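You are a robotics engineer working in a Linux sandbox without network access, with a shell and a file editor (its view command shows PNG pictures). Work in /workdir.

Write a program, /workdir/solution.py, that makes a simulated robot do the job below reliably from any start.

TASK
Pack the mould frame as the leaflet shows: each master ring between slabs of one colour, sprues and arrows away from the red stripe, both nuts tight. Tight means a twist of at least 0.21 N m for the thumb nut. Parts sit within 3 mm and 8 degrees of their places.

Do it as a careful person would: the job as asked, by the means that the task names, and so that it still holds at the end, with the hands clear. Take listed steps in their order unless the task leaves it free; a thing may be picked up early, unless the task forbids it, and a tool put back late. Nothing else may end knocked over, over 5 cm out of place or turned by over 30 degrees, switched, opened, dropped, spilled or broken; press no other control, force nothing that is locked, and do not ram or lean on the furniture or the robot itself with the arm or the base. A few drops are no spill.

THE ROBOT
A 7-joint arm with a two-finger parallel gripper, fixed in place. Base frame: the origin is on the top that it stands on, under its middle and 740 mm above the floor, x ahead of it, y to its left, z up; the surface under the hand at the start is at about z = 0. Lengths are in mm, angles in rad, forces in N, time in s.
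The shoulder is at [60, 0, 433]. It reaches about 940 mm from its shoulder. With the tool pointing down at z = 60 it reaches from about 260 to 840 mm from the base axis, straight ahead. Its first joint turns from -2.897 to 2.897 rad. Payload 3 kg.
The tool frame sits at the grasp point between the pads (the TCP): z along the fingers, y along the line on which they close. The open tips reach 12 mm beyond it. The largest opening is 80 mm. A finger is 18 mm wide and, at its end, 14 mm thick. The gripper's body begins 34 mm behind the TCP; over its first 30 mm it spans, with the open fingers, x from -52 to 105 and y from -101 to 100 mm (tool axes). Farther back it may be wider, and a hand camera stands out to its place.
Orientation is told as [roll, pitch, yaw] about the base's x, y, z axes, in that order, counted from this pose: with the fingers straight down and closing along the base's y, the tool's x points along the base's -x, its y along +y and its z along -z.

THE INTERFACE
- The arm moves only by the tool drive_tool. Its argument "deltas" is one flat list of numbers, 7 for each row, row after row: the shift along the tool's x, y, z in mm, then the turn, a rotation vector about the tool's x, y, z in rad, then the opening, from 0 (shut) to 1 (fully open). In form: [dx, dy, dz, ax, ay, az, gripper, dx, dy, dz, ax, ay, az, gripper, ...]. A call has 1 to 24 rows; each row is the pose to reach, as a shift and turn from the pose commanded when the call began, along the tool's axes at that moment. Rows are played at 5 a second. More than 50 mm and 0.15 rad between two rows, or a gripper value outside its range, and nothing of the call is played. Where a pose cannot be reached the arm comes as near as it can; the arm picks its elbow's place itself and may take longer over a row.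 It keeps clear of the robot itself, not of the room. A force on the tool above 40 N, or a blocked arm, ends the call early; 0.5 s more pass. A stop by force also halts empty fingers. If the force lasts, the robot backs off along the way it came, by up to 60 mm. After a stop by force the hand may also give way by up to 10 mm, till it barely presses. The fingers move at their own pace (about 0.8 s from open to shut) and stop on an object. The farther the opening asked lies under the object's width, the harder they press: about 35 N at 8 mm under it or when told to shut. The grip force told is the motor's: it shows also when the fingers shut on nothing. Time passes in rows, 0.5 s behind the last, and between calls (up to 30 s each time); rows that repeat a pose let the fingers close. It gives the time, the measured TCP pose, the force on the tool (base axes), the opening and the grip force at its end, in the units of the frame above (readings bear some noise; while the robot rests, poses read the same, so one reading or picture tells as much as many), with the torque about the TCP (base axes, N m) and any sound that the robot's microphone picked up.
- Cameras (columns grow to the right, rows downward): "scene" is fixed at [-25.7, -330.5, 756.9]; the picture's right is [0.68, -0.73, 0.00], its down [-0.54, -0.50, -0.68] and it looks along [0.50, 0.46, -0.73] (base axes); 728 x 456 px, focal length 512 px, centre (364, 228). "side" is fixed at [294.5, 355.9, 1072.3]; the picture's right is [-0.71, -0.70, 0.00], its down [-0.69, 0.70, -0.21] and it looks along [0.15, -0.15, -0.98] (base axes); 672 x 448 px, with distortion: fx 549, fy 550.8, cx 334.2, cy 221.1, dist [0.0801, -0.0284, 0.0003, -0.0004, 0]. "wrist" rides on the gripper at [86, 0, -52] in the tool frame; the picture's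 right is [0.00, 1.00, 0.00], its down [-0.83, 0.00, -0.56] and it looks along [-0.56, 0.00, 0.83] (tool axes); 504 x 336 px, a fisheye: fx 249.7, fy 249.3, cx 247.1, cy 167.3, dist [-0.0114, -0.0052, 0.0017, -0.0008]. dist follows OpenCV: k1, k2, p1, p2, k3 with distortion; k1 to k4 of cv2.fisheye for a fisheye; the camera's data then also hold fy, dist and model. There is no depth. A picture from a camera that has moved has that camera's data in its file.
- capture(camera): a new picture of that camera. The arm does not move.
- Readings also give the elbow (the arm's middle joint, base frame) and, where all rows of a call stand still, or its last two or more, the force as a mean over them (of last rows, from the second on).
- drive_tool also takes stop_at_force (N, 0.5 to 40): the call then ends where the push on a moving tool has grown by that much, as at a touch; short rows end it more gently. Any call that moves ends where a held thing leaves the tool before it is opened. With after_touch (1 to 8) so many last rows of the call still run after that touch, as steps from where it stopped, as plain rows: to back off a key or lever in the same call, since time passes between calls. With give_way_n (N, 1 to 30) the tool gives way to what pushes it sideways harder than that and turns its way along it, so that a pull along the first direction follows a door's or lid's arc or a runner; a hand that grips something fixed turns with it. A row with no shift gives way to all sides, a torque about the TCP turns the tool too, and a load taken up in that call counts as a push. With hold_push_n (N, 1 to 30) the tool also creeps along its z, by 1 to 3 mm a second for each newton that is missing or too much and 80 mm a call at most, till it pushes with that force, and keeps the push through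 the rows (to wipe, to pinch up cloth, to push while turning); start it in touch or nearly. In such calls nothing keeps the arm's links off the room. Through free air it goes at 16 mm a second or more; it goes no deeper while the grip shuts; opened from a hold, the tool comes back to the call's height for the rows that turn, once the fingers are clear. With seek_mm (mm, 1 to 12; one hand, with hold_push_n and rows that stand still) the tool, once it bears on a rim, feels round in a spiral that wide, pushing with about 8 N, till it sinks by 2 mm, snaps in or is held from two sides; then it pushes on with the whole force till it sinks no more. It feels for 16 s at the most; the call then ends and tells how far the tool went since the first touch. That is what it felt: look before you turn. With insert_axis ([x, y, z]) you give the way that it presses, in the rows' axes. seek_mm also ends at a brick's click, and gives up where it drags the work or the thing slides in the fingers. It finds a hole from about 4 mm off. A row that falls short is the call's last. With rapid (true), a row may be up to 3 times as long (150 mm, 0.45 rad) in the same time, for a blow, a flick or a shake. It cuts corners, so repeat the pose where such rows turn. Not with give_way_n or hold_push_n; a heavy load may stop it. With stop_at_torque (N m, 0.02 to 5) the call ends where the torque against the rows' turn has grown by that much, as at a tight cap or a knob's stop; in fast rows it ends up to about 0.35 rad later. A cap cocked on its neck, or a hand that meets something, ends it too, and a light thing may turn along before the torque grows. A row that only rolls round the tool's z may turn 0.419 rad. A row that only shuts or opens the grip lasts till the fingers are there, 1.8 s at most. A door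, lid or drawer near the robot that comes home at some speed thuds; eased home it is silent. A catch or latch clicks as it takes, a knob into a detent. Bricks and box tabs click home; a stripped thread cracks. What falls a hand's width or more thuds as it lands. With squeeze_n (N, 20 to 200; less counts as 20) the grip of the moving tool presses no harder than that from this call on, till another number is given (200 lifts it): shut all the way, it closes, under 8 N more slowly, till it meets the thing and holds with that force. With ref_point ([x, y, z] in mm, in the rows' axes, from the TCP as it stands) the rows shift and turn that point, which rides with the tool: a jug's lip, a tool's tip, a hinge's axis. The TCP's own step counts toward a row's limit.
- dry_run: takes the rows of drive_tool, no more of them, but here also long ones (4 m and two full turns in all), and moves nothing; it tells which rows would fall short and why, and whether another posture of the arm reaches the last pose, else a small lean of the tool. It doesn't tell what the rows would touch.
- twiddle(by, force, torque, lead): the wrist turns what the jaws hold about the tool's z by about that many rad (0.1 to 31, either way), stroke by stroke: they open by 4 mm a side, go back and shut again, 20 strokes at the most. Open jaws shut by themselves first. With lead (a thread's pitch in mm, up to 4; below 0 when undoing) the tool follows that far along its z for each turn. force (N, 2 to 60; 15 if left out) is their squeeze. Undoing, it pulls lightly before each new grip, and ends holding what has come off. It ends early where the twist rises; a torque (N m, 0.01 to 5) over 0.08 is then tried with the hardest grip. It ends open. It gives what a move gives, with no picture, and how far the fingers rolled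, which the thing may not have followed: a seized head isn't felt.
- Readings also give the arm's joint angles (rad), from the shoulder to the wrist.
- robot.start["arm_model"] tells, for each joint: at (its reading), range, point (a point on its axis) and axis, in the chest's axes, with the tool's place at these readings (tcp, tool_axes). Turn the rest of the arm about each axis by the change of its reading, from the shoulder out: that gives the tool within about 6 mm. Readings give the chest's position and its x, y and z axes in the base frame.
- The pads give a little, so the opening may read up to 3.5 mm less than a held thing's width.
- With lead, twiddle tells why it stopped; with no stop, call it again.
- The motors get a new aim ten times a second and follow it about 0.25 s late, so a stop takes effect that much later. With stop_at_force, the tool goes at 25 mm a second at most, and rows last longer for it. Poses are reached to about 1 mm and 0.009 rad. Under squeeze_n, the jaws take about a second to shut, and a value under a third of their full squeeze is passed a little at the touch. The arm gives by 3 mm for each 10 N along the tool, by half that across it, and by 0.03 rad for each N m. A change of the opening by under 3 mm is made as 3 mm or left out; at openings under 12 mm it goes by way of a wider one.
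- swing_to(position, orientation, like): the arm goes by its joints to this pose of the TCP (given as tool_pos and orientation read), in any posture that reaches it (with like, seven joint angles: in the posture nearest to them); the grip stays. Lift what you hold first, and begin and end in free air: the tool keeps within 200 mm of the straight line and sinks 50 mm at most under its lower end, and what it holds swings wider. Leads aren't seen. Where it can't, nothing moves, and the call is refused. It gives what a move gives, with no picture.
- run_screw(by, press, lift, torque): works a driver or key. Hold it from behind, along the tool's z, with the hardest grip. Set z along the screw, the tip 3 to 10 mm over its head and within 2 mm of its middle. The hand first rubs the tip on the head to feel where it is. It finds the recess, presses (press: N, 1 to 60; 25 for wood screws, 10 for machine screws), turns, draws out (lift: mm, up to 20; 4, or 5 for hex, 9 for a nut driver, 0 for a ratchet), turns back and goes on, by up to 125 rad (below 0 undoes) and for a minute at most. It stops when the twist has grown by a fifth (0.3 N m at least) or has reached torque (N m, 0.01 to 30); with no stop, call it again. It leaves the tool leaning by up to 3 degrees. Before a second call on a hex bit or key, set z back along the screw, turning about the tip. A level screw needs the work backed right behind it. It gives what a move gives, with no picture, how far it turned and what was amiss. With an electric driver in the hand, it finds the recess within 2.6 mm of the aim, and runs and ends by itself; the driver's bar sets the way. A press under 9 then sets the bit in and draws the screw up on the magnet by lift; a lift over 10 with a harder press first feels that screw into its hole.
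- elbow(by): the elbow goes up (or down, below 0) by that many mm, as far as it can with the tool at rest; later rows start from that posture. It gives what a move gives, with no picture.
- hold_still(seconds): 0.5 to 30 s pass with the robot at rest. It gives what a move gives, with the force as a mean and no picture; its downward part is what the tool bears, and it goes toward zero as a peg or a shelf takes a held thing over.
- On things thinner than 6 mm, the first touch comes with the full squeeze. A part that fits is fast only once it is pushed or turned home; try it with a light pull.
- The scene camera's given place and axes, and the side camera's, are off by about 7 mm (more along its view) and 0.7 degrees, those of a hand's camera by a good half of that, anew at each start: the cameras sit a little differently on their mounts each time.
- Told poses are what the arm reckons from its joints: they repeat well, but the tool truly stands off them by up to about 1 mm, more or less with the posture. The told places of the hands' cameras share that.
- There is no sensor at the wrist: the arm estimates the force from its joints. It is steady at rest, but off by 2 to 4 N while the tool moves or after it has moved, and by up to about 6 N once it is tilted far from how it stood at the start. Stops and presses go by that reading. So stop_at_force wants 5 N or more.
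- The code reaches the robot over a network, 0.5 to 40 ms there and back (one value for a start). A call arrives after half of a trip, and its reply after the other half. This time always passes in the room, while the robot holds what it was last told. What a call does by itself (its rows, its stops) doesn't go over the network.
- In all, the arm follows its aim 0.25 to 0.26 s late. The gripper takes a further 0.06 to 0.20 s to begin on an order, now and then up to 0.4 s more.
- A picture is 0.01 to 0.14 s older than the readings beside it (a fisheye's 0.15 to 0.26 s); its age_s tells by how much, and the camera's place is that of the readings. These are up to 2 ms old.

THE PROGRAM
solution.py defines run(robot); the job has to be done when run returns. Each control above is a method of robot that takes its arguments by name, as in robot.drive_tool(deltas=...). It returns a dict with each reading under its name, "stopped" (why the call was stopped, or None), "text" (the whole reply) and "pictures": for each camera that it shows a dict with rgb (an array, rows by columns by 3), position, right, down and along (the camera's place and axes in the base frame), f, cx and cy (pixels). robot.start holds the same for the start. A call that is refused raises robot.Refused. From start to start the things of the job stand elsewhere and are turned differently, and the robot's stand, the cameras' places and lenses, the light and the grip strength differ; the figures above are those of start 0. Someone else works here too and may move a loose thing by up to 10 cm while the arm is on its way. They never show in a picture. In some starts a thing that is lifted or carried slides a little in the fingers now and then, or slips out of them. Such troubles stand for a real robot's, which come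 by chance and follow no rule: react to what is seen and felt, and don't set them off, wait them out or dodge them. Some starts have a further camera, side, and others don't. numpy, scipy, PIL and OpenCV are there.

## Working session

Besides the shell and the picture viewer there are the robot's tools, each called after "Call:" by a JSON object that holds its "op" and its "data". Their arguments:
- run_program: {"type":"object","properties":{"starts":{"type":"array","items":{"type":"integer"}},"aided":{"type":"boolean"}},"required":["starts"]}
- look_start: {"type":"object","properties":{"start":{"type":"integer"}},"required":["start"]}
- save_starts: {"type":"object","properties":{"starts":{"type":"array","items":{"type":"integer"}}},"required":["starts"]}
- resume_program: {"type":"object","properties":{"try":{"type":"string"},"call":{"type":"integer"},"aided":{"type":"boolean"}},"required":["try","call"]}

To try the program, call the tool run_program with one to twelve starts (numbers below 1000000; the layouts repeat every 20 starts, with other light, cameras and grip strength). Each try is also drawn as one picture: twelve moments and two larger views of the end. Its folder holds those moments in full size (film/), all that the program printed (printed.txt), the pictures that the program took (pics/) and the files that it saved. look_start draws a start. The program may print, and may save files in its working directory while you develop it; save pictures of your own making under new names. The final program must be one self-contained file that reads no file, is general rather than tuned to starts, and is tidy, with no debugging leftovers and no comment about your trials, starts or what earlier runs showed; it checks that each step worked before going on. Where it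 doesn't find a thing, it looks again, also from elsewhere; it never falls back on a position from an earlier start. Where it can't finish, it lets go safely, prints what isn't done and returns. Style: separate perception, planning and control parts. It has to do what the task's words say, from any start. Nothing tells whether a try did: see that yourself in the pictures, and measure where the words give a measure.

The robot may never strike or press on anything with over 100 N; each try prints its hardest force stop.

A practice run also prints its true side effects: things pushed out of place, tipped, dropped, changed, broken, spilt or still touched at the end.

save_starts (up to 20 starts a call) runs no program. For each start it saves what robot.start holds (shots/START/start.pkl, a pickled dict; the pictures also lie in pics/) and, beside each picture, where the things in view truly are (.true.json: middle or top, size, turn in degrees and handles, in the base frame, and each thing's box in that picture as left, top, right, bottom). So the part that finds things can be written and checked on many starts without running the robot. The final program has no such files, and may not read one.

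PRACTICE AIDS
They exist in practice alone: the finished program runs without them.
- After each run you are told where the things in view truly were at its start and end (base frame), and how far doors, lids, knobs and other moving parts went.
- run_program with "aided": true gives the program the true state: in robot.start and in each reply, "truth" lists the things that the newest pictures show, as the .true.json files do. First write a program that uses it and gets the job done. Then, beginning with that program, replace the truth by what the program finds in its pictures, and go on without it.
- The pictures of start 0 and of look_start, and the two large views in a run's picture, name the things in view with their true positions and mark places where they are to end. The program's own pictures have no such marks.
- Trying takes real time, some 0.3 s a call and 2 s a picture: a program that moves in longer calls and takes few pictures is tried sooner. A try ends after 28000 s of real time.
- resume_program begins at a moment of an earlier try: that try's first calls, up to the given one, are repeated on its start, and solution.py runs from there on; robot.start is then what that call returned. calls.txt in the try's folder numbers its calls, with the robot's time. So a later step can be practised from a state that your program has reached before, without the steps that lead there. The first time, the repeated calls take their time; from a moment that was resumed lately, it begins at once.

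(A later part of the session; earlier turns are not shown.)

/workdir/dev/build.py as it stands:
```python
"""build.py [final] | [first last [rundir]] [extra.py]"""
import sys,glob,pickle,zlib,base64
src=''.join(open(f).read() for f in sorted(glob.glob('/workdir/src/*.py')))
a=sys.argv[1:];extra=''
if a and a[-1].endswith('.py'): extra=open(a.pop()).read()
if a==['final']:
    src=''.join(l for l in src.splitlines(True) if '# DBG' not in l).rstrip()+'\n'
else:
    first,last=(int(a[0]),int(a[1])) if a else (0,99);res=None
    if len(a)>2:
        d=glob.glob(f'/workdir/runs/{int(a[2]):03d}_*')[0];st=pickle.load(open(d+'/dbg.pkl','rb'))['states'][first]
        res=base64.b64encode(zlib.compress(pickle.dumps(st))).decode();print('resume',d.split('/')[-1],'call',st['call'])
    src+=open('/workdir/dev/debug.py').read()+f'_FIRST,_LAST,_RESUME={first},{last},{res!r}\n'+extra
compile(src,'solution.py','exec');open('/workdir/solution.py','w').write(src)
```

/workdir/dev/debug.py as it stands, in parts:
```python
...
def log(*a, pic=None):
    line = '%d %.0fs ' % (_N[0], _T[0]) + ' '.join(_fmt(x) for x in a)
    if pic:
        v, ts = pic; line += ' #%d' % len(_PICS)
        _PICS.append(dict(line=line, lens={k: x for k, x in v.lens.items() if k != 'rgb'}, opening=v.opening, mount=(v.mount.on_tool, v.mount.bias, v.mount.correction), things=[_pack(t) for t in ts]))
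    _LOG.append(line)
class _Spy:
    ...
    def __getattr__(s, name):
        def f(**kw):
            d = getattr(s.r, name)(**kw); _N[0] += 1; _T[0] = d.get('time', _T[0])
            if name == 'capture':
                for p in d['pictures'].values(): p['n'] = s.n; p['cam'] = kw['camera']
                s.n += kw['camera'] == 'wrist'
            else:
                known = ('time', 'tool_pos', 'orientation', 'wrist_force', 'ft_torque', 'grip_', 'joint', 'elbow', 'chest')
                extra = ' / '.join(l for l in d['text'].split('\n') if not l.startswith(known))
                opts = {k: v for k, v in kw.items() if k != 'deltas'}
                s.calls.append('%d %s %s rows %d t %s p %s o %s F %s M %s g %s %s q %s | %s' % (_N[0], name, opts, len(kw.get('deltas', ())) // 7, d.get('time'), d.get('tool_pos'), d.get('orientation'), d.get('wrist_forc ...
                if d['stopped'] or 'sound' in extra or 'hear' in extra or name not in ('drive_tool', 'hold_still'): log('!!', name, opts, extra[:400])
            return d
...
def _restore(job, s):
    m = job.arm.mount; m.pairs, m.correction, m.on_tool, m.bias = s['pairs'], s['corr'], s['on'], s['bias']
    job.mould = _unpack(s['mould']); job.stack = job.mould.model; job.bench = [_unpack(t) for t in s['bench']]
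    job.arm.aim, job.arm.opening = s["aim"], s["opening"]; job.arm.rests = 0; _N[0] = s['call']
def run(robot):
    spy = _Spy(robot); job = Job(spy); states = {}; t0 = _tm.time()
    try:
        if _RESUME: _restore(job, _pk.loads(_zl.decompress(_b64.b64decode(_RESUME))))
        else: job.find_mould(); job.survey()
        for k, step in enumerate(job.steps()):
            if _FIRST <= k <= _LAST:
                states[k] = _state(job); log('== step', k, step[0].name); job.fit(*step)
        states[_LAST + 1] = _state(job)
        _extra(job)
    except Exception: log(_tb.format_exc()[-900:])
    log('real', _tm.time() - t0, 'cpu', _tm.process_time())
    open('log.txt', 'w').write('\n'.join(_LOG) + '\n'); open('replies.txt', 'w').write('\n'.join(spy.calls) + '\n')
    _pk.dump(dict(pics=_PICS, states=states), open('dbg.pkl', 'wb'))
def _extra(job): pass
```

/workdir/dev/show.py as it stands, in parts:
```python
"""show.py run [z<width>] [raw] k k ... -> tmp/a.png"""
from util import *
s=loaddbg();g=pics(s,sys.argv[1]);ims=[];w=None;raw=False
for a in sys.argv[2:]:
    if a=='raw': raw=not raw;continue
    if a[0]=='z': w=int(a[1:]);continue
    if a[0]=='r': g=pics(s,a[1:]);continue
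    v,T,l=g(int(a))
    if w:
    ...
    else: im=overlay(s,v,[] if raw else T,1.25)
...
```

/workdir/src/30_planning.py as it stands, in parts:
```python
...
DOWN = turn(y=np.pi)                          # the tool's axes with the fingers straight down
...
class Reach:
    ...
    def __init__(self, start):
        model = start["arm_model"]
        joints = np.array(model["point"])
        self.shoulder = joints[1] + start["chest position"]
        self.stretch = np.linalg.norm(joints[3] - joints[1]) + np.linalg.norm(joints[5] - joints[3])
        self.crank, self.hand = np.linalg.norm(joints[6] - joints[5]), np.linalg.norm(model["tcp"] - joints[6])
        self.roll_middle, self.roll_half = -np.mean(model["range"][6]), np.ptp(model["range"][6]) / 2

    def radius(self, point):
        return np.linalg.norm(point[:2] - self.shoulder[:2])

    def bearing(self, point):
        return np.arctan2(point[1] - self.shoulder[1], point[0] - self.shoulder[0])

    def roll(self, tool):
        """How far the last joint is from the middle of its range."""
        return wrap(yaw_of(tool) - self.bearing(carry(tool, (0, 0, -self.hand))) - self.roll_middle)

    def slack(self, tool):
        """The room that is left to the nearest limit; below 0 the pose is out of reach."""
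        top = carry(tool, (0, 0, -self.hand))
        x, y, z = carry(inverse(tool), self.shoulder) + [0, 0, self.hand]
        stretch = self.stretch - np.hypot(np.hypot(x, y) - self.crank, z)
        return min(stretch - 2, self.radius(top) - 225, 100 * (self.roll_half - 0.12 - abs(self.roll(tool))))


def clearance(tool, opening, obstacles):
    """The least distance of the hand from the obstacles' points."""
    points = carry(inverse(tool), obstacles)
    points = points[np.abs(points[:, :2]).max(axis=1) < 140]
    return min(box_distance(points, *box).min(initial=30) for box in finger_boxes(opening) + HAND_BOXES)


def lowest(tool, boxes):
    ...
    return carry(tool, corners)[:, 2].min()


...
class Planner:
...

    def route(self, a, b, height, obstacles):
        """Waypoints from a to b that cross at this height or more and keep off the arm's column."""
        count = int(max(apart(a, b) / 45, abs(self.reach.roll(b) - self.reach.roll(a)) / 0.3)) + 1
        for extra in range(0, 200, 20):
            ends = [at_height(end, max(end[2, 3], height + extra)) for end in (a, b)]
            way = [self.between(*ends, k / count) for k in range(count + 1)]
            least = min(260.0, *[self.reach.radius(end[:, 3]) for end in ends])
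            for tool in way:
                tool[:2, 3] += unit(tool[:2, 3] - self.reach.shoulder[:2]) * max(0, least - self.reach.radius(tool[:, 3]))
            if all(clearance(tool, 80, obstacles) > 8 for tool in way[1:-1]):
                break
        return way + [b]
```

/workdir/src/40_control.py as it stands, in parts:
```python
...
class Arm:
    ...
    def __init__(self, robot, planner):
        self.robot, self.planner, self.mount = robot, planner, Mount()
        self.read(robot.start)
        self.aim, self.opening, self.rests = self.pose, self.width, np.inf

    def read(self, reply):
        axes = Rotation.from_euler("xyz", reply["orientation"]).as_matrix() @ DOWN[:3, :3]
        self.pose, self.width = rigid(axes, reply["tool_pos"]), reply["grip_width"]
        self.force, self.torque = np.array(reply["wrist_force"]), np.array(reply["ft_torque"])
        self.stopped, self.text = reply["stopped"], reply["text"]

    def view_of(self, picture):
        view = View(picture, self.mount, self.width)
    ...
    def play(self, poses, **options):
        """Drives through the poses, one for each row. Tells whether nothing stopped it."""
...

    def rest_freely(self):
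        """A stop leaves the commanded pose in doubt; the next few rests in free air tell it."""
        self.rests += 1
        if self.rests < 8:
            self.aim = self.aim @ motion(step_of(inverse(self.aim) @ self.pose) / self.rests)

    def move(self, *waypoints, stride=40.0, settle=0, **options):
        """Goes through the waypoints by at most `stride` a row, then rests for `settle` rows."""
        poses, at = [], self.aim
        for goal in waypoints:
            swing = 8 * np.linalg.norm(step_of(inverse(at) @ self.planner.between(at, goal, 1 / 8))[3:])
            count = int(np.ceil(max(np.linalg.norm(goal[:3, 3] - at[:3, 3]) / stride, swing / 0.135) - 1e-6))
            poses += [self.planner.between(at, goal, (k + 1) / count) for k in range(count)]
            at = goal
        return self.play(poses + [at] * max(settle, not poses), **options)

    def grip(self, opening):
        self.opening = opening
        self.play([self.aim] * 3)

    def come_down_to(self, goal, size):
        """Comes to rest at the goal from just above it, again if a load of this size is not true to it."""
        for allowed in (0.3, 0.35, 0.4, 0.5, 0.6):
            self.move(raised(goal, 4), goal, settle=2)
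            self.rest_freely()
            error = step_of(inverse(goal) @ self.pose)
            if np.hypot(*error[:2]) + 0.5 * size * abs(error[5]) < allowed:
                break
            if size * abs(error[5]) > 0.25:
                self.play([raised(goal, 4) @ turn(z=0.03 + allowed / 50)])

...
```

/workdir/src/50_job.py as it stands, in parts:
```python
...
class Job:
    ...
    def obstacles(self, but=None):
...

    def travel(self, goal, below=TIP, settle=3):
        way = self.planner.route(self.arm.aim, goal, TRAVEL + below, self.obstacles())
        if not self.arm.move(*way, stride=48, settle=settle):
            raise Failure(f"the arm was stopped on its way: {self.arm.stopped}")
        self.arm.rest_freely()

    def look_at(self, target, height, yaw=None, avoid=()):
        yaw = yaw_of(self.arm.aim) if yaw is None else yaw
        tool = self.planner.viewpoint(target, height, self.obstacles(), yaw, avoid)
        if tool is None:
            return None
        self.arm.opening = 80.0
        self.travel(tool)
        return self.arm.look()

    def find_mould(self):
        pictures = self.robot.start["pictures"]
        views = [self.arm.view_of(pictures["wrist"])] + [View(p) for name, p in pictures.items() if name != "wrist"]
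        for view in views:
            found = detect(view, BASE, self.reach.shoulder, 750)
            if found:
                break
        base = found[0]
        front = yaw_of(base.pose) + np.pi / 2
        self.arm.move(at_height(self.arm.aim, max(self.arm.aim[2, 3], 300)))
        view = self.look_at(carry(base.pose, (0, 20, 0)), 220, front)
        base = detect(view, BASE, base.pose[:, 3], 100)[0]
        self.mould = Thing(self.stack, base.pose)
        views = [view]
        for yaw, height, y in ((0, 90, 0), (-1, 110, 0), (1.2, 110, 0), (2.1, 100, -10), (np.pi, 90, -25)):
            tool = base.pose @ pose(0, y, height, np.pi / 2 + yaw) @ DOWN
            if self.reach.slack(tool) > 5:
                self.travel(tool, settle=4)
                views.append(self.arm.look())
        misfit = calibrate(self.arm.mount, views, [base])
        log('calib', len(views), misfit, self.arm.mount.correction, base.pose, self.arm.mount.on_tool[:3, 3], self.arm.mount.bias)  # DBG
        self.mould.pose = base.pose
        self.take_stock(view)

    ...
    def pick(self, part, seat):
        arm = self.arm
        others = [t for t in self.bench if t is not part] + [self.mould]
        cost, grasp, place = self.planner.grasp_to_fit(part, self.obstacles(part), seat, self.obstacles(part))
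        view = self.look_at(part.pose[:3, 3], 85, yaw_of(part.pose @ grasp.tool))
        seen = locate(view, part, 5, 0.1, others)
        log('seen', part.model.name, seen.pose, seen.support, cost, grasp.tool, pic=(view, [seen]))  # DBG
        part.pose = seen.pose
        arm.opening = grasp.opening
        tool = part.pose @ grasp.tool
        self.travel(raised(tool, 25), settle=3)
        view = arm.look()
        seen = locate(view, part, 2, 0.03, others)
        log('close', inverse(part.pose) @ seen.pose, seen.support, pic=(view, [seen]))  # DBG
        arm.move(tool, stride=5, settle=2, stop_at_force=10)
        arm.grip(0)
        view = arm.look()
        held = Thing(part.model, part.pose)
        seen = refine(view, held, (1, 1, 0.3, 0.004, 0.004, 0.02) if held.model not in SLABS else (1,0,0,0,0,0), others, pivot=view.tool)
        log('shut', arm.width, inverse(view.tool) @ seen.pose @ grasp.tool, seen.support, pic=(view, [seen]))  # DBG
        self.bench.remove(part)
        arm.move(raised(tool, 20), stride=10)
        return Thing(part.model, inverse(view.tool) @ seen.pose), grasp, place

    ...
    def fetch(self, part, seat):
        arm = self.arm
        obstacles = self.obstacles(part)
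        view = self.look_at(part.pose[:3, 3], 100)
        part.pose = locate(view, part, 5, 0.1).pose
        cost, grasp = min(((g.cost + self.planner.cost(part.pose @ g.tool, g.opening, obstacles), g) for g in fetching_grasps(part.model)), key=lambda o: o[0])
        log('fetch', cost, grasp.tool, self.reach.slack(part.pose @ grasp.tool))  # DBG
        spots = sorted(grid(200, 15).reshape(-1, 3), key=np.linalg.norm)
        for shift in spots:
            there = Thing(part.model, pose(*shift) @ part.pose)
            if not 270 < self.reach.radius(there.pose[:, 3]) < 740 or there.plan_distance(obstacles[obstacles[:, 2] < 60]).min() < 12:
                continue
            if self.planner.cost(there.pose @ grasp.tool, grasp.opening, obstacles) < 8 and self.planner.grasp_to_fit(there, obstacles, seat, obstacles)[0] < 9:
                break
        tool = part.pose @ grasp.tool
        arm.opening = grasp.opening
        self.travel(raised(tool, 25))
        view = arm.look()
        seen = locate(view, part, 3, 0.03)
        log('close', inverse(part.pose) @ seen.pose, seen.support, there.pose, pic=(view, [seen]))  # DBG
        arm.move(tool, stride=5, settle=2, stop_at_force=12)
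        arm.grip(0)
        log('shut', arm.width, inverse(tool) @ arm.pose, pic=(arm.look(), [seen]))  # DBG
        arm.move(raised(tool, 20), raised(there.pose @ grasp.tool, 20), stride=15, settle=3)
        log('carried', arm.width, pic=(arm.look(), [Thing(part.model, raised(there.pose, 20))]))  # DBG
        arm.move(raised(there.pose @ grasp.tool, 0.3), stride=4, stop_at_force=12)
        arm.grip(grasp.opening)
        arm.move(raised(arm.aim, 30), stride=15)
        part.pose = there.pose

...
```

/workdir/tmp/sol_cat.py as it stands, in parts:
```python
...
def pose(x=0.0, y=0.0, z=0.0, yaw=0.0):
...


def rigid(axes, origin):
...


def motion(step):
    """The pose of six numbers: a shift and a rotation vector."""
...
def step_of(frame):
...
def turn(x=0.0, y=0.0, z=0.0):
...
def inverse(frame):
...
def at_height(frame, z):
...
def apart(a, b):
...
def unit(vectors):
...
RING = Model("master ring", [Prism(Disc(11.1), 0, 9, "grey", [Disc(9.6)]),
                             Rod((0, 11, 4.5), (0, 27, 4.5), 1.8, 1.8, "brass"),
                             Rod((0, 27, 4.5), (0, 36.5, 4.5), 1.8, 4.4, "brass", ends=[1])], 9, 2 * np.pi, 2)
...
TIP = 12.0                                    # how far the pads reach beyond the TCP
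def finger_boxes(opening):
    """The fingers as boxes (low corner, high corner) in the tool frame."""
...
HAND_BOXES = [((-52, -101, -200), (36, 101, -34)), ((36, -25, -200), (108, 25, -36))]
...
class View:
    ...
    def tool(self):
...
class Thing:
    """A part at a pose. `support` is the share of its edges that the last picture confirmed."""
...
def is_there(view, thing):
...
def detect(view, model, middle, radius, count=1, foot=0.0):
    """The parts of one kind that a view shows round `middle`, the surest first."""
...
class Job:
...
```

```bash
cd /workdir && python3 - <<'EOF'
p='src/30_planning.py';s=open(p).read()
s=s.replace('''np.ptp(model["range"][6]) / 2
''','''np.ptp(model["range"][6]) / 2
        self.points, self.axes = joints + start["chest position"], unit(np.array(model["axis"]))
        self.angles, self.ranges = np.array(model["at"]), np.array(model["range"])
        self.tool = rigid(np.transpose(model["tool_axes"]), np.add(model["tcp"], start["chest position"]))

    def tool_at(self, angles):
        """The tool's pose at these joint angles."""
        frame = np.eye(4)
        turns = Rotation.from_rotvec(self.axes * (angles - self.angles)[:, None]).as_matrix()
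        for axes, point in zip(turns, self.points):
            frame = frame @ rigid(axes, point - axes @ point)
        return frame @ self.tool

    def posture(self, tool):
        """The joint angles for a tool pose with the elbow upright."""
        angles = np.array([self.bearing(tool[:, 3]), 0.7, 0, 2.0, 0, 0.4, -self.roll(tool) - self.roll_middle])
        scale = np.array([1, 1, 1, 300, 300, 300])
        for _ in range(12):
            back = inverse(self.tool_at(angles))
            slopes = np.array([scale * step_of(back @ self.tool_at(angles + d)) * 1e3 for d in np.eye(7) / 1e3]).T
            rows = np.vstack([slopes, 30 * np.eye(7)[[2, 4]]])
            change = np.linalg.lstsq(rows, np.r_[scale * step_of(back @ tool), -30 * angles[[2, 4]]], rcond=None)[0]
            angles += change * min(1, 0.4 / np.abs(change).max())
        return angles
''')
s=s.replace('rigid(np.transpose(model["tool_axes"]),','rigid(Rotation.from_matrix(np.transpose(model["tool_axes"])).as_matrix(),')
open(p,'w').write(s)
p='src/40_control.py';s=open(p).read()
s=s.replace('''    def grip(self''','''    def swing(self, goal, posture):
        """Goes by the joints to a pose. Tells whether it got there."""
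        orientation = Rotation.from_matrix(goal[:3, :3] @ DOWN[:3, :3].T).as_euler("xyz")
        try:
            self.read(self.robot.swing_to(position=goal[:3, 3].tolist(), orientation=orientation.tolist(), like=posture.tolist()))
        except self.robot.Refused as refusal:
            log('refused', refusal)  # DBG
            return False
        self.aim, self.rests = self.pose, 0
        return not self.stopped

    def grip(self''')
s=s.replace('''reply["stopped"], reply["text"]
''','''reply["stopped"], reply["text"]
        self.angles = np.array(reply["joint angles"])
''')
open(p,'w').write(s)
EOF
cat > tmp/x4.py <<'EOF'
def run(robot):
    spy=_Spy(robot);job=Job(spy);arm=job.arm;R=job.reach
    try:
      for x,y,z,yaw,lean in [(480,170,220,-.8,0),(497,154,100,-.8,0),(497,154,100,2.3,0),(690,330,100,2.3,0),(400,200,90,3.0,0),(330,20,100,2.4,0),(330,20,100,-.8,0),(700,400,100,.6,.4),(497,154,100,-.8,0),(497,154,100,-.8,0),(500,154,100,-.8,0)]:
        t=pose(x,y,z,yaw)@DOWN@turn(y=lean);t0=_tm.time();q=R.posture(t);t1=_tm.time()
        zs=np.array([R.tool_at(arm.angles+k*(q-arm.angles))[2,3] for k in np.linspace(0,1,5)])
        ok=arm.swing(t,q);t2=_tm.time()
        log('swing',ok,inverse(t)@R.tool_at(q),q,arm.angles,inverse(t)@arm.pose,zs,t1-t0,t2-t1)
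        arm.aim=t;arm.play([t]*3);log('rest',inverse(t)@arm.pose)
        es=[]
        for k in range(3):
            arm.play([t@motion([3+k*.3,3.3+k*.3,-3-k*.3,.03+k*.003,.03+k*.003,.03+k*.003]),t,t,t]);es.append(step_of(inverse(t)@arm.pose))
        log('mean',motion(np.mean(es,0)))
    except Exception: log(_tb.format_exc()[-900:])
    open('log.txt', 'w').write('\n'.join(_LOG) + '\n'); open('replies.txt', 'w').write('\n'.join(spy.calls) + '\n')
EOF
python3 dev/build.py tmp/x4.py
```

```text
(no output)
```

Call:
{"op": "run_program", "data": {"starts": [0], "aided": true}}

```text
start 0: the program ran to its end; ended at 81 s after 55 calls; force stops 0; side effects: none; picture: runs/013_start0/film.png
truly, at the start (base frame, mm): guide pin middle [744.0, 278.0, 23.0], turned 43.0 degrees; guide pin middle [700.0, 237.0, 23.0], turned 43.0 degrees; window frame middle [235.0, 15.0, 6.0], turned -135.0 degrees; window frame middle [333.0, -85.0, 6.0], turned -129.0 degrees; pink rubber bed middle [508.0, 389.0, 6.0], turned -99.0 degrees; pink rubber cover middle [682.0, 325.0, 6.0], turned -137.0 degrees; master ring middle [441.0, 310.0, 5.0], turned 104.0 degrees; orange rubber bed middle [631.0, 390.0, 6.0], turned -138.0 degrees; orange rubber cover middle [749.0, 405.0, 6.0], turned -162.0 degrees; master ring middle [414.0, 234.0, 5.0], turned 135.0 degrees; blue rubber bed middle [539.0, 505.0, 6.0], turned -168.0 degrees; blue rubber cover middle [623.0, 258.0, 6.0], turned -133.0 degrees; master ring middle [364.0, 172.0, 5.0], turned 105.0 degrees; press plate middle [592.0, 69.0, 14.0], turned -133.0 degrees; thumb nut middle [482.0, -88.0, 8.0], turned 61.0 degrees; thumb nut middle [409.0, -151.0, 8.0], turned 82.0 degrees
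truly, at the end (base frame, mm): guide pin middle [744.0, 278.0, 23.0], turned 43.0 degrees; guide pin middle [700.0, 237.0, 23.0], turned 43.0 degrees; window frame middle [235.0, 15.0, 6.0], turned -135.0 degrees; window frame middle [333.0, -85.0, 6.0], turned -129.0 degrees; pink rubber bed middle [508.0, 389.0, 6.0], turned -99.0 degrees; pink rubber cover middle [682.0, 325.0, 6.0], turned -137.0 degrees; master ring middle [441.0, 310.0, 5.0], turned 104.0 degrees; orange rubber bed middle [631.0, 390.0, 6.0], turned -138.0 degrees; orange rubber cover middle [749.0, 405.0, 6.0], turned -162.0 degrees; master ring middle [414.0, 234.0, 5.0], turned 135.0 degrees; blue rubber bed middle [539.0, 505.0, 6.0], turned -168.0 degrees; blue rubber cover middle [623.0, 258.0, 6.0], turned -133.0 degrees; master ring middle [364.0, 172.0, 5.0], turned 105.0 degrees; press plate middle [592.0, 69.0, 14.0], turned -133.0 degrees; thumb nut middle [482.0, -88.0, 8.0], turned 61.0 degrees; thumb nut middle [409.0, -151.0, 8.0], turned 82.0 degrees
```

```bash
cd /workdir && cat runs/013*/log.txt | cut -c 1-260 | sed -E 's/\{.*\}//'
```

```text
1 3s !! swing_to  
1 3s swing True [-0.00 0.00 0.00|-0 0 0] (0.38 0.13 -0.00 2.56 -0.00 0.45 1.18) (0.31 0.13 0.07 2.56 -0.03 0.46 1.20) [-0.00 -0.14 0.30|2 -2 -3] (272.71 261.31 248.71 234.93 220.00) 0.03 1.19
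2 4s rest [-0.22 -0.21 0.10|2 -0 -3]
5 8s mean [-0.10 -0.28 0.17|-1 0 1]
6 10s !! swing_to  
6 10s swing True [-0.00 0.00 -0.00|0 -0 0] (0.34 0.50 0.00 2.46 0.00 0.18 1.14) (0.34 0.50 -0.00 2.46 0.00 0.18 1.14) [0.07 -0.07 -0.20|0 -2 1] (220.13 191.51 161.78 131.18 100.00) 0.01 0.49
7 11s rest [0.14 -0.14 -0.10|0 -2 1]
10 15s mean [-0.02 0.12 0.00|1 -1 2]
11 20s !! swing_to  
11 20s swing True [0.00 -0.00 -0.00|-0 0 -0] (0.34 0.50 0.00 2.46 0.00 0.18 -1.96) (0.34 0.50 0.00 2.46 -0.01 0.18 -1.96) [0.28 -0.02 -0.10|0 1 -4] (100.35 100.26 100.17 100.09 100.00) 0.01 1.54
12 21s rest [0.14 -0.01 -0.20|-0 0 -2]
15 25s mean [0.23 -0.11 -0.20|2 2 -1]
16 27s !! swing_to  
16 27s swing True [0.00 -0.00 0.00|-0 0 -0] (0.48 0.98 0.00 1.44 0.00 0.72 -1.82) (0.46 0.98 0.03 1.45 -0.05 0.72 -1.79) [-0.13 0.15 0.10|0 2 -1] (100.42 95.58 93.97 95.50 100.00) 0.01 1.06
17 28s rest [-0.06 0.22 0.10|0 2 -1]
20 32s mean [-0.05 -0.04 0.17|0 -1 -1]
21 35s !! swing_to  
21 35s swing True [0.00 -0.00 -0.00|-0 0 -0] (0.53 0.46 0.00 2.65 0.00 0.02 -2.47) (0.50 0.46 0.00 2.65 -0.13 0.02 -2.37) [-0.34 -0.25 -0.30|0 2 -2] (100.85 88.14 81.66 82.14 90.00) 0.03 1.03
22 36s rest [-0.04 -0.30 -0.10|-1 -0 0]
25 40s mean [-0.01 0.41 -0.07|2 2 -0]
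26 42s !! swing_to  
26 42s swing True [0.00 -0.00 -0.00|-0 0 -0] (0.07 0.36 0.00 3.01 -0.00 -0.23 -2.33) (0.12 0.36 -0.07 3.01 -0.12 -0.23 -2.23) [-0.16 0.42 -0.30|2 0 0] (90.28 90.73 92.48 95.56 100.00) 0.01 0.52
27 43s rest [-0.22 0.06 -0.30|-0 0 -2]
30 47s mean [-0.08 0.16 0.03|1 2 1]
31 52s !! swing_to  
31 52s swing True [-0.00 0.00 -0.00|0 -0 0] (0.07 0.36 0.00 3.01 -0.00 -0.23 0.87) (0.04 0.36 0.07 3.00 0.13 -0.23 0.78) [0.00 0.00 0.30|2 -1 -3] (99.86 99.85 99.88 99.92 100.00) 0.01 1.76
32 53s rest [0.00 0.00 0.30|2 -2 -4]
35 57s mean [0.05 0.28 0.27|1 0 -1]
35 57s refused it found no way there; nothing moved
35 57s swing False [40.50 1.81 11.30|-1 -2 -0] (0.56 1.48 -0.01 0.43 -0.01 1.63 -0.04) (0.03 0.36 0.08 3.01 0.13 -0.23 0.78) [478.9 -104.5 202.4|yaw 79.4 tilt 23.0] (100.29 54.07 42.53 61.99 105.36) 0.01 0.10
36 58s rest [478.9 -104.5 202.4|yaw 79.4 tilt 23.0]
39 62s mean [478.7 -104.9 202.4|yaw 79.5 tilt 22.9]
40 64s !! swing_to  
40 64s swing True [-0.00 0.00 -0.00|0 -0 0] (0.34 0.50 0.00 2.46 0.00 0.18 1.14) (0.36 0.51 -0.01 2.46 0.05 0.18 1.10) [0.07 -0.21 0.40|-2 3 3] (100.64 94.97 93.01 94.71 100.00) 0.02 0.64
41 65s rest [-0.07 0.07 0.40|-3 2 3]
44 69s mean [-0.18 0.33 0.17|2 0 2]
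45 70s !! swing_to  
45 70s swing True [-0.00 0.00 -0.00|0 -0 0] (0.34 0.50 0.00 2.46 0.00 0.18 1.14) (0.37 0.51 -0.02 2.45 0.05 0.18 1.10) [-0.14 0.28 0.40|2 1 3] (99.48 99.60 99.72 99.86 100.00) 0.02 0.63
46 71s rest [-0.14 0.28 0.40|2 1 3]
49 75s mean [0.10 0.19 0.03|1 -1 2]
50 76s !! swing_to  
50 76s swing True [-0.00 0.00 -0.00|0 -0 0] (0.34 0.51 0.00 2.45 0.00 0.19 1.14) (0.35 0.51 -0.01 2.45 0.01 0.18 1.13) [-0.08 -0.49 0.50|1 -3 1] (100.08 100.06 100.04 100.02 100.00) 0.01 0.49
51 77s rest [-0.08 -0.49 0.40|1 -3 1]
54 81s mean [-0.02 0.12 0.03|-1 1 -0]
```

```bash
cd /workdir
python3 - <<'EOF'
p='src/40_control.py';s=open(p).read()
a=s.index('    def rest_freely');b=s.index('    def move(')
s=s[:a]+s[b:]
s=s.replace("            self.rest_freely()\n","").replace("self.aim, self.opening, self.rests = self.pose, self.width, np.inf","self.aim, self.opening = self.pose, self.width")
s=s.replace('''        self.aim, self.rests = self.pose, 0
        return not self.stopped''','''        self.aim = self.pose if self.stopped else goal
        return not self.stopped''').replace("self.aim, self.rests = self.pose, 0","self.aim = self.pose")
open(p,'w').write(s)
p='src/30_planning.py';s=open(p).read()
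s=s.replace('''    def route(''','''    def swing(self, tool, angles, goal, obstacles):
        """The poses over the tool and over the goal between which the arm can go by its joints."""
        for height in range(100, 420, 40):
            ends = [at_height(end, max(end[2, 3], height)) for end in (tool, goal)]
            first, last = self.reach.posture(ends[0], angles), self.reach.posture(ends[1])
            way = [self.reach.tool_at(first + share * (last - first)) for share in np.linspace(0, 1, 25)[1:-1]]
            if all(lowest(p, finger_boxes(80) + HAND_BOXES) > 62 and clearance(p, 80, obstacles) > 12 for p in way):
                return ends[0], ends[1], last
        return None

    def route(''')
s=s.replace('''    def posture(self, tool):
        """The joint angles for a tool pose with the elbow upright."""
        angles = np.array([self.bearing(tool[:, 3]), 0.7, 0, 2.0, 0, 0.4, -self.roll(tool) - self.roll_middle])
''','''    def posture(self, tool, like=None):
        """The joint angles for a tool pose: near the given ones, else with the elbow upright."""
        if like is None:
            like = np.array([self.bearing(tool[:, 3]), 0.7, 0, 2.0, 0, 0.4, -self.roll(tool) - self.roll_middle])
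        angles = like.copy()
''').replace("-30 * angles[[2, 4]]","30 * (like - angles)[[2, 4]]")
open(p,'w').write(s)
p='src/50_job.py';s=open(p).read()
s=s.replace("        self.arm.rest_freely()\n","")
s=s.replace('''        self.arm.opening = 80.0
        self.travel(tool)
''','''        self.arm.opening = 80.0
        self.fly(tool)
''').replace('''    def look_at(''','''    def fly(self, goal):
        arm = self.arm
        plan = self.planner.swing(arm.aim, arm.angles, goal, self.obstacles())
        if plan:
            if plan[0][2, 3] > arm.aim[2, 3] + 1:
                arm.move(plan[0])
            arm.swing(*plan[1:])
        log('fly', goal, plan and plan[1][2, 3], arm.angles)  # DBG
        self.travel(goal)

    def look_at(''').replace("self.travel(tool, settle=4)","self.fly(tool)")
s=s.replace('''        arm.move(tool, stride=5, settle=2, stop_at_force=10)
''','''        if not is_there(view, seen):
            view = self.look_at(part.pose[:3, 3], 170)
            found = [t for t in detect(view, part.model, part.pose[:, 3], 130, 3) if all(apart(t.pose, o.pose) > 10 for o in others)]
            part.pose = found[0].pose
            return self.pick(part, seat)
        arm.move(tool, stride=5, settle=2, stop_at_force=10)
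''')
s=s.replace("if not 270 < self.reach.radius(there.pose[:, 3]) < 740 or","if not 270 < self.reach.radius(there.pose[:, 3]) < 740 or")
open(p,'w').write(s)
p='dev/debug.py';s=open(p).read()
s=s.replace("('drive_tool', 'hold_still')","('drive_tool', 'hold_still', 'swing_to') or 'reach' in extra").replace(" job.arm.rests = 0;","")
open(p,'w').write(s)
EOF
python3 dev/build.py 0 14
```

```text
(no output)
```

Call:
{"op": "run_program", "data": {"starts": [0], "aided": true}}

```text
start 0: the program ran to its end; ended at 129 s after 42 calls; force stops 0; side effects: none; picture: runs/014_start0/film.png
truly, at the start (base frame, mm): guide pin middle [744.0, 278.0, 23.0], turned 43.0 degrees; guide pin middle [700.0, 237.0, 23.0], turned 43.0 degrees; window frame middle [235.0, 15.0, 6.0], turned -135.0 degrees; window frame middle [333.0, -85.0, 6.0], turned -129.0 degrees; pink rubber bed middle [508.0, 389.0, 6.0], turned -99.0 degrees; pink rubber cover middle [682.0, 325.0, 6.0], turned -137.0 degrees; master ring middle [441.0, 310.0, 5.0], turned 104.0 degrees; orange rubber bed middle [631.0, 390.0, 6.0], turned -138.0 degrees; orange rubber cover middle [749.0, 405.0, 6.0], turned -162.0 degrees; master ring middle [414.0, 234.0, 5.0], turned 135.0 degrees; blue rubber bed middle [539.0, 505.0, 6.0], turned -168.0 degrees; blue rubber cover middle [623.0, 258.0, 6.0], turned -133.0 degrees; master ring middle [364.0, 172.0, 5.0], turned 105.0 degrees; press plate middle [592.0, 69.0, 14.0], turned -133.0 degrees; thumb nut middle [482.0, -88.0, 8.0], turned 61.0 degrees; thumb nut middle [409.0, -151.0, 8.0], turned 82.0 degrees
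truly, at the end (base frame, mm): guide pin middle [744.0, 278.0, 23.0], turned 43.0 degrees; guide pin middle [700.0, 237.0, 23.0], turned 43.0 degrees; window frame middle [235.0, 15.0, 6.0], turned -135.0 degrees; window frame middle [333.0, -85.0, 6.0], turned -129.0 degrees; pink rubber bed middle [508.0, 389.0, 6.0], turned -99.0 degrees; pink rubber cover middle [682.0, 325.0, 6.0], turned -137.0 degrees; master ring middle [441.0, 310.0, 5.0], turned 104.0 degrees; orange rubber bed middle [631.0, 390.0, 6.0], turned -138.0 degrees; orange rubber cover middle [749.0, 405.0, 6.0], turned -162.0 degrees; master ring middle [414.0, 234.0, 5.0], turned 135.0 degrees; blue rubber bed middle [539.0, 505.0, 6.0], turned -168.0 degrees; blue rubber cover middle [623.0, 258.0, 6.0], turned -133.0 degrees; master ring middle [364.0, 172.0, 5.0], turned 105.0 degrees; press plate middle [592.0, 69.0, 14.0], turned -133.0 degrees; thumb nut middle [482.0, -88.0, 8.0], turned 61.0 degrees; thumb nut middle [409.0, -151.0, 8.0], turned 82.0 degrees
```

```bash
cd /workdir && grep -v -E ' (slide|close|seen) ' runs/014*/log.txt | awk '/== step 0/{f=1} f||/calib|leaflet|!!|refus/' | cut -c 1-200
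```

```text
17 24s calib 5 0.20 [-1.34 -0.12 0.86|-7 4 -2] [497.6 152.8 0.0|yaw -134.9 tilt 0.0] (86.36 -0.04 -52.51) (0.42 1.44 -0.00)
27 77s refused it found no way there; nothing moved
32 107s == step 0 guide pin
33 122s fly [694.5 259.2 85.0|yaw 102.8 tilt 180.0] 100.00 (0.40 0.91 -0.01 1.58 0.01 0.66 -1.42)
39 128s fly [704.0 218.8 170.0|yaw 102.8 tilt 180.0] 170.00 (0.33 0.75 0.00 1.67 -0.01 0.73 -1.46)
41 129s Traceback (most recent call last):
  File "solution.py", line 1228, in run
    states[k] = _state(job); log('== step', k, step[0].name); job.fit(*step)
                                                              ~~~~~~~^^^^^^^
  File "solution.py", line 1112, in fit
    held, grasp, place = self.pick(part, world)
                         ~~~~~~~~~^^^^^^^^^^^^^
  File "solution.py", line 1074, in pick
    part.pose = found[0].pose
                ~~~~~^^^
IndexError: list index out of range

41 129s real 146.61 cpu 81.82
```

```bash
cd /workdir && grep -B1 -A2 refused runs/014*/log.txt; sed -i 's/        if not is_there(view, seen):/        if part.model is not PIN and not is_there(view, seen):/' src/50_job.py && python3 dev/build.py 0 14 14
```

```text
25 76s fly [416.9 233.2 180.0|yaw 134.9 tilt 180.0] 180.00 (0.50 0.19 0.07 2.64 -0.03 0.30 -1.75)
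27 77s refused it found no way there; nothing moved
27 77s fly [311.1 13.9 180.0|yaw 134.9 tilt 180.0] 180.00 (0.50 0.19 0.07 2.64 -0.03 0.31 -1.75)
30 106s fly [431.5 -106.2 180.0|yaw 134.9 tilt 180.0] 180.00 (-0.25 0.12 -0.03 2.76 0.02 0.27 -2.65)
resume 014_start0 call 32
```

Call:
{"op": "resume_program", "data": {"try": "014_start0", "call": 32, "aided": true}}

```text
start 0: the program ran to its end; ended at 378 s after 225 calls; force stops 0; side effects: none; picture: runs/015_start0/film.png
truly, at the start (base frame, mm): guide pin middle [744.0, 278.0, 23.0], turned 43.0 degrees; guide pin middle [700.0, 237.0, 23.0], turned 43.0 degrees; window frame middle [235.0, 15.0, 6.0], turned -135.0 degrees; window frame middle [333.0, -85.0, 6.0], turned -129.0 degrees; pink rubber bed middle [508.0, 389.0, 6.0], turned -99.0 degrees; pink rubber cover middle [682.0, 325.0, 6.0], turned -137.0 degrees; master ring middle [441.0, 310.0, 5.0], turned 104.0 degrees; orange rubber bed middle [631.0, 390.0, 6.0], turned -138.0 degrees; orange rubber cover middle [749.0, 405.0, 6.0], turned -162.0 degrees; master ring middle [414.0, 234.0, 5.0], turned 135.0 degrees; blue rubber bed middle [539.0, 505.0, 6.0], turned -168.0 degrees; blue rubber cover middle [623.0, 258.0, 6.0], turned -133.0 degrees; master ring middle [364.0, 172.0, 5.0], turned 105.0 degrees; press plate middle [592.0, 69.0, 14.0], turned -133.0 degrees; thumb nut middle [482.0, -88.0, 8.0], turned 61.0 degrees; thumb nut middle [409.0, -151.0, 8.0], turned 82.0 degrees
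truly, at the end (base frame, mm): guide pin middle [451.0, 64.0, 24.0], turned -120.0 degrees; guide pin middle [545.0, 241.0, 24.0], turned -105.0 degrees; window frame middle [235.0, 15.0, 6.0], turned -135.0 degrees; window frame middle [499.0, 152.0, 20.0], turned 45.0 degrees; pink rubber bed middle [540.0, 194.0, 20.0], turned -135.0 degrees; pink rubber cover middle [682.0, 325.0, 6.0], turned -137.0 degrees; master ring middle [441.0, 310.0, 5.0], turned 104.0 degrees; orange rubber bed middle [499.0, 153.0, 20.0], turned -135.0 degrees; orange rubber cover middle [749.0, 405.0, 6.0], turned -162.0 degrees; master ring middle [543.0, 191.0, 26.0], turned -135.0 degrees; blue rubber bed middle [458.0, 112.0, 20.0], turned -135.0 degrees; blue rubber cover middle [623.0, 258.0, 6.0], turned -133.0 degrees; master ring middle [501.0, 150.0, 26.0], turned -135.0 degrees; press plate middle [592.0, 69.0, 14.0], turned -133.0 degrees; thumb nut middle [482.0, -88.0, 8.0], turned 61.0 degrees; thumb nut middle [409.0, -151.0, 8.0], turned 82.0 degrees
```

```bash
cd /workdir && grep -v -E ' (slide|close|seen|fly) ' runs/015*/log.txt | cut -c 1-200
```

```text
32 0s == step 0 guide pin
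40 109s shut 6.70 [0.29 -0.17 0.01|1 2 2] 0.46 #2
44 118s align [0.41 0.42 -0.10|-2 -4 -2] 0.62 0.86 #3
56 130s down [0.45 0.13 -0.23|-1 -5 -3] (-0.80 0.30 3.20) [-0.17 0.03 0.23|6 4 2] #4
62 137s placed [0.17 0.30 0.03|-4 -0 -1] 0.94 #5
62 137s == step 1 guide pin
70 150s shut 6.80 [0.80 -0.06 -0.09|-1 -2 -2] 0.52 #8
74 159s align [-0.50 -0.03 0.11|-5 6 -4] 0.45 0.81 #9
85 170s down [-0.24 -0.12 -0.08|-4 4 -4] (-1.00 0.30 2.10) [-0.09 -0.27 0.28|-4 5 3] #10
91 177s placed [-0.05 0.98 -0.45|2 -3 -0] 0.97 #11
91 177s == step 2 window frame
99 190s shut 69.80 [0.02 -0.05 0.34|-5 -3 -0] 0.88 #14
103 198s align [-0.26 -0.39 -0.88|-1 -6 -3] 0.88 0.80 #15
115 210s caught 24.00 1.94 [-0.19 -0.14 -1.94|-10 3 -6] (-2.30 -0.50 4.00) (0.14 -0.10 0.14)
129 224s down [0.30 0.22 -0.44|-1 1 -1] (-0.30 0.20 0.80) [-0.30 -0.25 0.11|-3 2 1] #16
135 231s placed [-0.36 -0.08 0.07|7 2 0] 0.95 #17
135 231s == step 3 pink bed
143 242s shut 58.30 [0.80 -0.26 0.20|0 -1 -2] 0.60 #20
146 245s align [0.37 -0.01 -0.42|-2 2 -8] 0.60 0.82 #21
152 252s caught 0.00 1.98 [0.35 -0.14 -1.99|-3 1 -1] (-3.10 -1.70 6.70) (0.18 -0.18 0.28)
154 255s down [0.36 0.28 0.42|-0 3 0] (-0.20 -0.90 1.40) [-0.37 0.27 7.55|16 10 -20] #22
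160 261s placed [0.47 0.37 1.74|27 20 9] 0.81 #23
160 261s == step 4 orange bed
168 271s shut 43.00 [0.43 -0.08 0.04|1 -0 -2] 0.56 #26
171 275s align [-0.45 -0.44 -0.02|1 5 0] 0.59 0.71 #27
177 280s down [-0.02 -0.06 0.46|3 6 1] (-1.20 1.80 2.10) [-0.49 0.21 6.92|2 0 1] #28
183 286s placed [-0.16 -1.17 2.94|18 0 3] 0.81 #29
183 286s == step 5 blue bed
191 296s shut 58.30 [0.11 -0.46 0.32|-0 -2 0] 0.55 #32
194 300s align [0.88 0.18 -0.44|2 -0 2] 0.47 0.74 #33
201 309s caught 2.00 1.16 [-0.21 -0.09 -1.16|0 -2 2] (-0.80 -0.50 5.70) (0.05 -0.04 0.10)
204 313s down [0.22 0.04 0.44|0 -2 1] (-0.40 0.50 1.70) [-0.46 1.02 7.41|12 3 3] #34
210 319s placed [1.45 0.35 3.03|11 -1 9] 0.89 #35
210 319s == step 6 master ring
218 328s shut 21.80 [0.00 0.02 -0.29|0 -1 15] 0.61 #38
221 333s align [-0.41 0.28 -0.94|-0 -4 16] 0.57 0.69 #39
227 339s down [0.41 0.02 -0.62|-2 -4 1] (-0.60 1.10 2.40) [-0.13 0.46 1.39|-13 -8 15] #40
233 345s placed [-0.04 -0.29 0.36|7 8 -1] 0.87 #41
233 345s == step 7 master ring
241 354s shut 21.80 [-0.29 -0.18 -0.77|-2 -4 -30] 0.55 #44
245 365s align [-0.06 -0.39 -0.41|3 12 6] 0.90 0.60 #45
251 371s down [-0.05 0.13 -0.45|1 -2 -1] (-0.30 1.20 4.00) [-0.50 0.21 1.63|7 0 -10] #46
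257 378s placed [0.25 -0.15 -0.19|-3 -0 -57] 0.90 #47
257 378s == step 8 master ring
257 378s Traceback (most recent call last):
  File "solution.py", line 1228, in run
    states[k] = _state(job); log('== step', k, step[0].name); job.fit(*step)
                                                              ~~~~~~~^^^^^^^
  File "solution.py", line 1109, in fit
    part = min(parts, key=lambda t: self.planner.grasp_to_fit(t, self.obstacles(t), world, self.obstacles(t))[0])
ValueError: min() iterable argument is empty

257 378s real 201.83 cpu 10.91
```

```bash
cd /workdir && sed -i 's/        for k, step in enumerate(job.steps()):/        _before(job)\n&/; s/^def _extra(job): pass/def _extra(job): pass\ndef _before(job): pass/' dev/debug.py && cat > tmp/x5.py <<'EOF'
def _before(job):
    job.bench.append(Thing(RING,pose(452.5,312.9,0,1.78)))
EOF
python3 dev/build.py 8 14 15 tmp/x5.py
```

```text
resume 015_start0 call 257
```

Call:
{"op": "resume_program", "data": {"try": "015_start0", "call": 257, "aided": true}}

```text
start 0: the program ran to its end; ended at 658 s after 216 calls; force stops 1, the hardest at 40 N; side effects: none; picture: runs/016_start0/film.png
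truly, at the start (base frame, mm): guide pin middle [744.0, 278.0, 23.0], turned 43.0 degrees; guide pin middle [700.0, 237.0, 23.0], turned 43.0 degrees; window frame middle [235.0, 15.0, 6.0], turned -135.0 degrees; window frame middle [333.0, -85.0, 6.0], turned -129.0 degrees; pink rubber bed middle [508.0, 389.0, 6.0], turned -99.0 degrees; pink rubber cover middle [682.0, 325.0, 6.0], turned -137.0 degrees; master ring middle [441.0, 310.0, 5.0], turned 104.0 degrees; orange rubber bed middle [631.0, 390.0, 6.0], turned -138.0 degrees; orange rubber cover middle [749.0, 405.0, 6.0], turned -162.0 degrees; master ring middle [414.0, 234.0, 5.0], turned 135.0 degrees; blue rubber bed middle [539.0, 505.0, 6.0], turned -168.0 degrees; blue rubber cover middle [623.0, 258.0, 6.0], turned -133.0 degrees; master ring middle [364.0, 172.0, 5.0], turned 105.0 degrees; press plate middle [592.0, 69.0, 14.0], turned -133.0 degrees; thumb nut middle [482.0, -88.0, 8.0], turned 61.0 degrees; thumb nut middle [409.0, -151.0, 8.0], turned 82.0 degrees
truly, at the end (base frame, mm): guide pin middle [451.0, 64.0, 24.0], turned -120.0 degrees; guide pin middle [545.0, 241.0, 24.0], turned -105.0 degrees; window frame middle [498.0, 153.0, 32.0], turned 45.0 degrees; window frame middle [499.0, 153.0, 20.0], turned 45.0 degrees; pink rubber bed middle [540.0, 194.0, 20.0], turned -135.0 degrees; pink rubber cover middle [540.0, 194.0, 32.0], turned -135.0 degrees; master ring middle [460.0, 109.0, 26.0], turned -135.0 degrees; orange rubber bed middle [499.0, 153.0, 20.0], turned -135.0 degrees; orange rubber cover middle [498.0, 153.0, 32.0], turned -135.0 degrees; master ring middle [543.0, 191.0, 26.0], turned -135.0 degrees; blue rubber bed middle [458.0, 112.0, 20.0],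 turned -135.0 degrees; blue rubber cover middle [457.0, 112.0, 32.0], turned -135.0 degrees; master ring middle [501.0, 150.0, 26.0], turned -135.0 degrees; press plate middle [498.0, 153.0, 52.0], turned 45.0 degrees; thumb nut middle [482.0, -88.0, 8.0], turned 61.0 degrees; thumb nut middle [409.0, -151.0, 8.0], turned 82.0 degrees
```

```bash
cd /workdir && grep -v -E ' (slide|seen|fly) ' runs/016*/log.txt | cut -c 1-300
```

```text
257 0s == step 8 master ring
262 387s close [0.20 0.72 0.00|0 0 -7] 0.59 #1
265 391s shut 21.60 [-0.70 0.16 -0.70|-2 -3 -13] 0.55 #2
269 402s align [0.16 -1.29 0.09|-6 15 3] 0.97 0.62 #3
276 409s down [-0.08 -0.11 -0.58|1 3 2] (-0.80 0.80 4.30) [-0.90 0.03 1.96|7 -3 -12] #4
282 416s placed [0.13 0.19 -0.51|-3 5 3] 0.96 #5
282 416s == step 9 window frame
285 424s fetch 7.29 [96.0 0.0 14.5|yaw 90.0 tilt 180.0] 31.83
287 427s close [-0.35 -0.27 0.00|0 0 2] 0.80 [309.8 120.3 0.0|yaw 44.6 tilt 0.0] #6
290 431s shut 29.90 [0.06 0.37 0.10|4 -2 1] #7
292 434s carried 29.90 #8
301 444s close [-0.46 0.14 0.00|0 0 1] 0.78 #10
304 448s shut 69.80 [-0.33 -0.07 -0.02|-0 1 -3] 0.83 #11
308 458s align [-0.01 -0.48 0.26|2 6 -3] 0.91 0.61 #12
322 472s caught 12.00 1.86 [-0.36 -0.00 -1.86|-1 2 0] (-1.00 0.80 5.80) (-0.40 0.42 0.06)
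324 476s caught 10.00 1.46 [-0.15 -0.22 -1.46|11 -0 -2] (1.20 0.70 3.00) (-0.19 0.22 0.17)
325 479s caught 10.00 1.26 [-0.14 -0.07 -1.26|13 -0 -2] (-0.40 0.10 2.20) (-0.26 0.27 0.19)
332 487s down [-0.56 0.07 -0.16|-0 1 -2] (-2.20 -0.50 0.50) [-0.37 0.33 0.85|3 -8 -4] #13
338 494s placed [0.25 0.47 -0.12|2 4 -3] 0.92 #14
338 494s == step 10 pink cover
343 500s close [0.12 -0.01 0.00|0 0 6] 0.84 #16
346 504s shut 58.00 [0.01 0.33 0.85|-2 -1 1] 0.63 #17
349 508s align [0.90 0.29 -0.39|-4 3 3] 0.63 0.59 #18
355 513s down [0.18 0.07 0.50|-4 4 2] (0.50 1.80 1.20) [-1.23 0.68 7.45|6 -3 -17] #19
361 519s placed [-0.24 -0.52 0.44|-24 9 6] 0.87 #20
361 519s == step 11 orange cover
364 524s fetch 9.49 [17.0 0.0 14.6|yaw 180.0 tilt 176.0] 0.52
366 526s close [0.31 -0.08 0.00|0 0 5] 0.80 [689.3 389.1 0.0|yaw -162.4 tilt 0.0] #21
369 529s shut 58.10 [0.33 -0.16 -0.22|-0 -2 -2] #22
371 532s carried 58.10 #23
380 543s close [-0.10 -0.06 0.00|0 0 2] 0.83 #25
383 547s shut 42.50 [0.32 0.14 0.31|1 -1 0] 0.66 #26
386 551s align [-0.16 -0.86 -0.33|2 1 -1] 0.75 0.67 #27
393 558s down [-0.13 0.03 0.02|3 -1 0] (0.10 0.50 1.90) [-0.45 -0.40 7.71|-4 -2 -1] #28
399 564s placed [0.31 -1.62 3.31|-8 -5 -4] 0.91 #29
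399 564s == step 12 blue cover
402 567s fetch 3.87 [0.0 0.0 15.6|yaw 180.0 tilt 168.0] 136.19
404 573s close [0.25 0.42 0.00|0 0 -8] 0.89 [592.4 303.1 0.0|yaw -132.3 tilt 0.0] #30
407 576s shut 58.10 [0.14 0.36 -0.16|-3 1 3] #31
409 579s carried 58.10 #32
418 588s close [-0.08 0.07 0.00|0 0 -0] 0.85 #34
421 592s shut 58.00 [-0.29 -0.36 0.32|4 1 -1] 0.58 #35
424 596s align [0.03 0.10 -0.05|3 -0 -3] 0.47 0.73 #36
430 601s down [-0.37 -0.02 0.03|3 1 -2] (-0.70 0.70 1.80) [0.04 -0.05 8.27|1 3 -11] #37
436 607s placed [-0.65 -0.64 -0.09|-10 29 1] 0.80 #38
436 607s == step 13 press plate
441 614s close [0.07 0.13 0.00|0 0 -2] 0.80 #40
444 618s shut 59.90 [-0.24 0.11 0.27|-1 0 4] 0.85 #41
448 626s align [0.08 -0.40 0.18|-3 -2 -7] 0.86 0.58 #42
461 639s caught 0.00 1.28 [0.31 -0.01 -1.28|8 -2 2] (1.30 2.50 2.70) (-0.38 0.23 0.10)
463 642s down [0.02 0.28 0.02|-1 -3 1] (0.70 0.00 -1.20) [-0.61 -0.24 -0.09|-4 2 -1] #43
469 649s placed [-0.39 0.15 -0.51|-7 4 -2] 0.74 #44
469 649s == step 14 thumb nut
473 658s !! drive_tool {} mean force: [-18.12, 9.43, 29.74] / stops so far: 1, the hardest at 40 N / stopped in row 5: the force on the tool passed its limit at 40 N (the readings are from after the stop); the commanded pose is now the measured one
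473 658s Traceback (most recent call last):
  File "solution.py", line 1229, in run
    states[k] = _state(job); log('== step', k, step[0].name); job.fit(*step)
                                                              ~~~~~~~^^^^^^^
  File "solution.py", line 1112, in fit
    held, grasp, place = self.pick(part, world)
                         ~~~~~~~~~^^^^^^^^^^^^^
  File "solution.py", line 1067, in pick
    self.travel(raised(tool, 25), settle=3)
    ~~~~~~~~~~~^^^^^^^^^^^^^^^^^^^^^^^^^^^^
  File "solution.py", line 987, in travel
    raise Failure(f"the arm was stopped on its way: {self.arm.stopped}")
<run_path>.Failure: the arm was stopped on its way: stopped in row 5: the force on the tool passed its limit at 40 N (the readings are from after the stop); the commanded pose is now the measured one

473 658s real 266.04 cpu 11.70
```

```bash
cd /workdir && tail -n 4 runs/016*/replies.txt | cut -c 1-330; ls runs/016*/film; python3 dev/show.py 16 14 38 42 44 45 8
```

```text
468 drive_tool {} rows 3 t 649.1 p [519.3, 130.5, 99.8] o [-0.005, -0.002, -0.782] F [-0.6, 2.3, -0.6] M [-0.18, 0.04, -0.03] g 79.9 0.1 q [0.291, 0.524, -0.01, 2.407, 0.01, 0.213, 1.052] | mean force: [-0.56, 2.28, -0.56]
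470 swing_to {'position': [491.87273699218173, -69.92437341147824, 100.0], 'orientation': [0.0, 0.0, 1.0471975511965976], 'like': [-0.16062342544469624, 0.47286061553665515, 3.0051857099631192e-05, 2.537099306808619, 8.659222276202316e-06, 0.13152980285635266, -1.207779395789566]} rows 0 t 654.9 p [491.7, -69.8, 99.5] o [-0.002,
471 drive_tool {} rows 5 t 656.5 p [491.9, -70.5, 84.8] o [-0.002, 0.0, 1.045] F [1.1, 1.9, 2.6] M [-0.18, 0.03, 0.12] g 79.9 0.0 q [-0.175, 0.522, 0.005, 2.52, -0.04, 0.098, -1.176] | mean force: [1.09, 1.85, 2.57]
473 drive_tool {} rows 6 t 657.9 p [482.2, -88.2, 51.9] o [0.0, 0.002, 1.049] F [-0.2, 0.6, 1.2] M [0.0, -0.1, 0.06] g 41.9 0.0 q [-0.218, 0.625, 0.0, 2.492, -0.061, 0.024, -1.204] | mean force: [-18.12, 9.43, 29.74] / stops so far: 1, the hardest at 40 N / stopped in row 5: the force on the tool passed its limit at 40 N (the re
00_97s.png
01_116s.png
02_136s.png
03_169s.png
04_207s.png
05_245s.png
06_290s.png
07_341s.png
08_405s.png
09_505s.png
10_590s.png
11_658s.png
```

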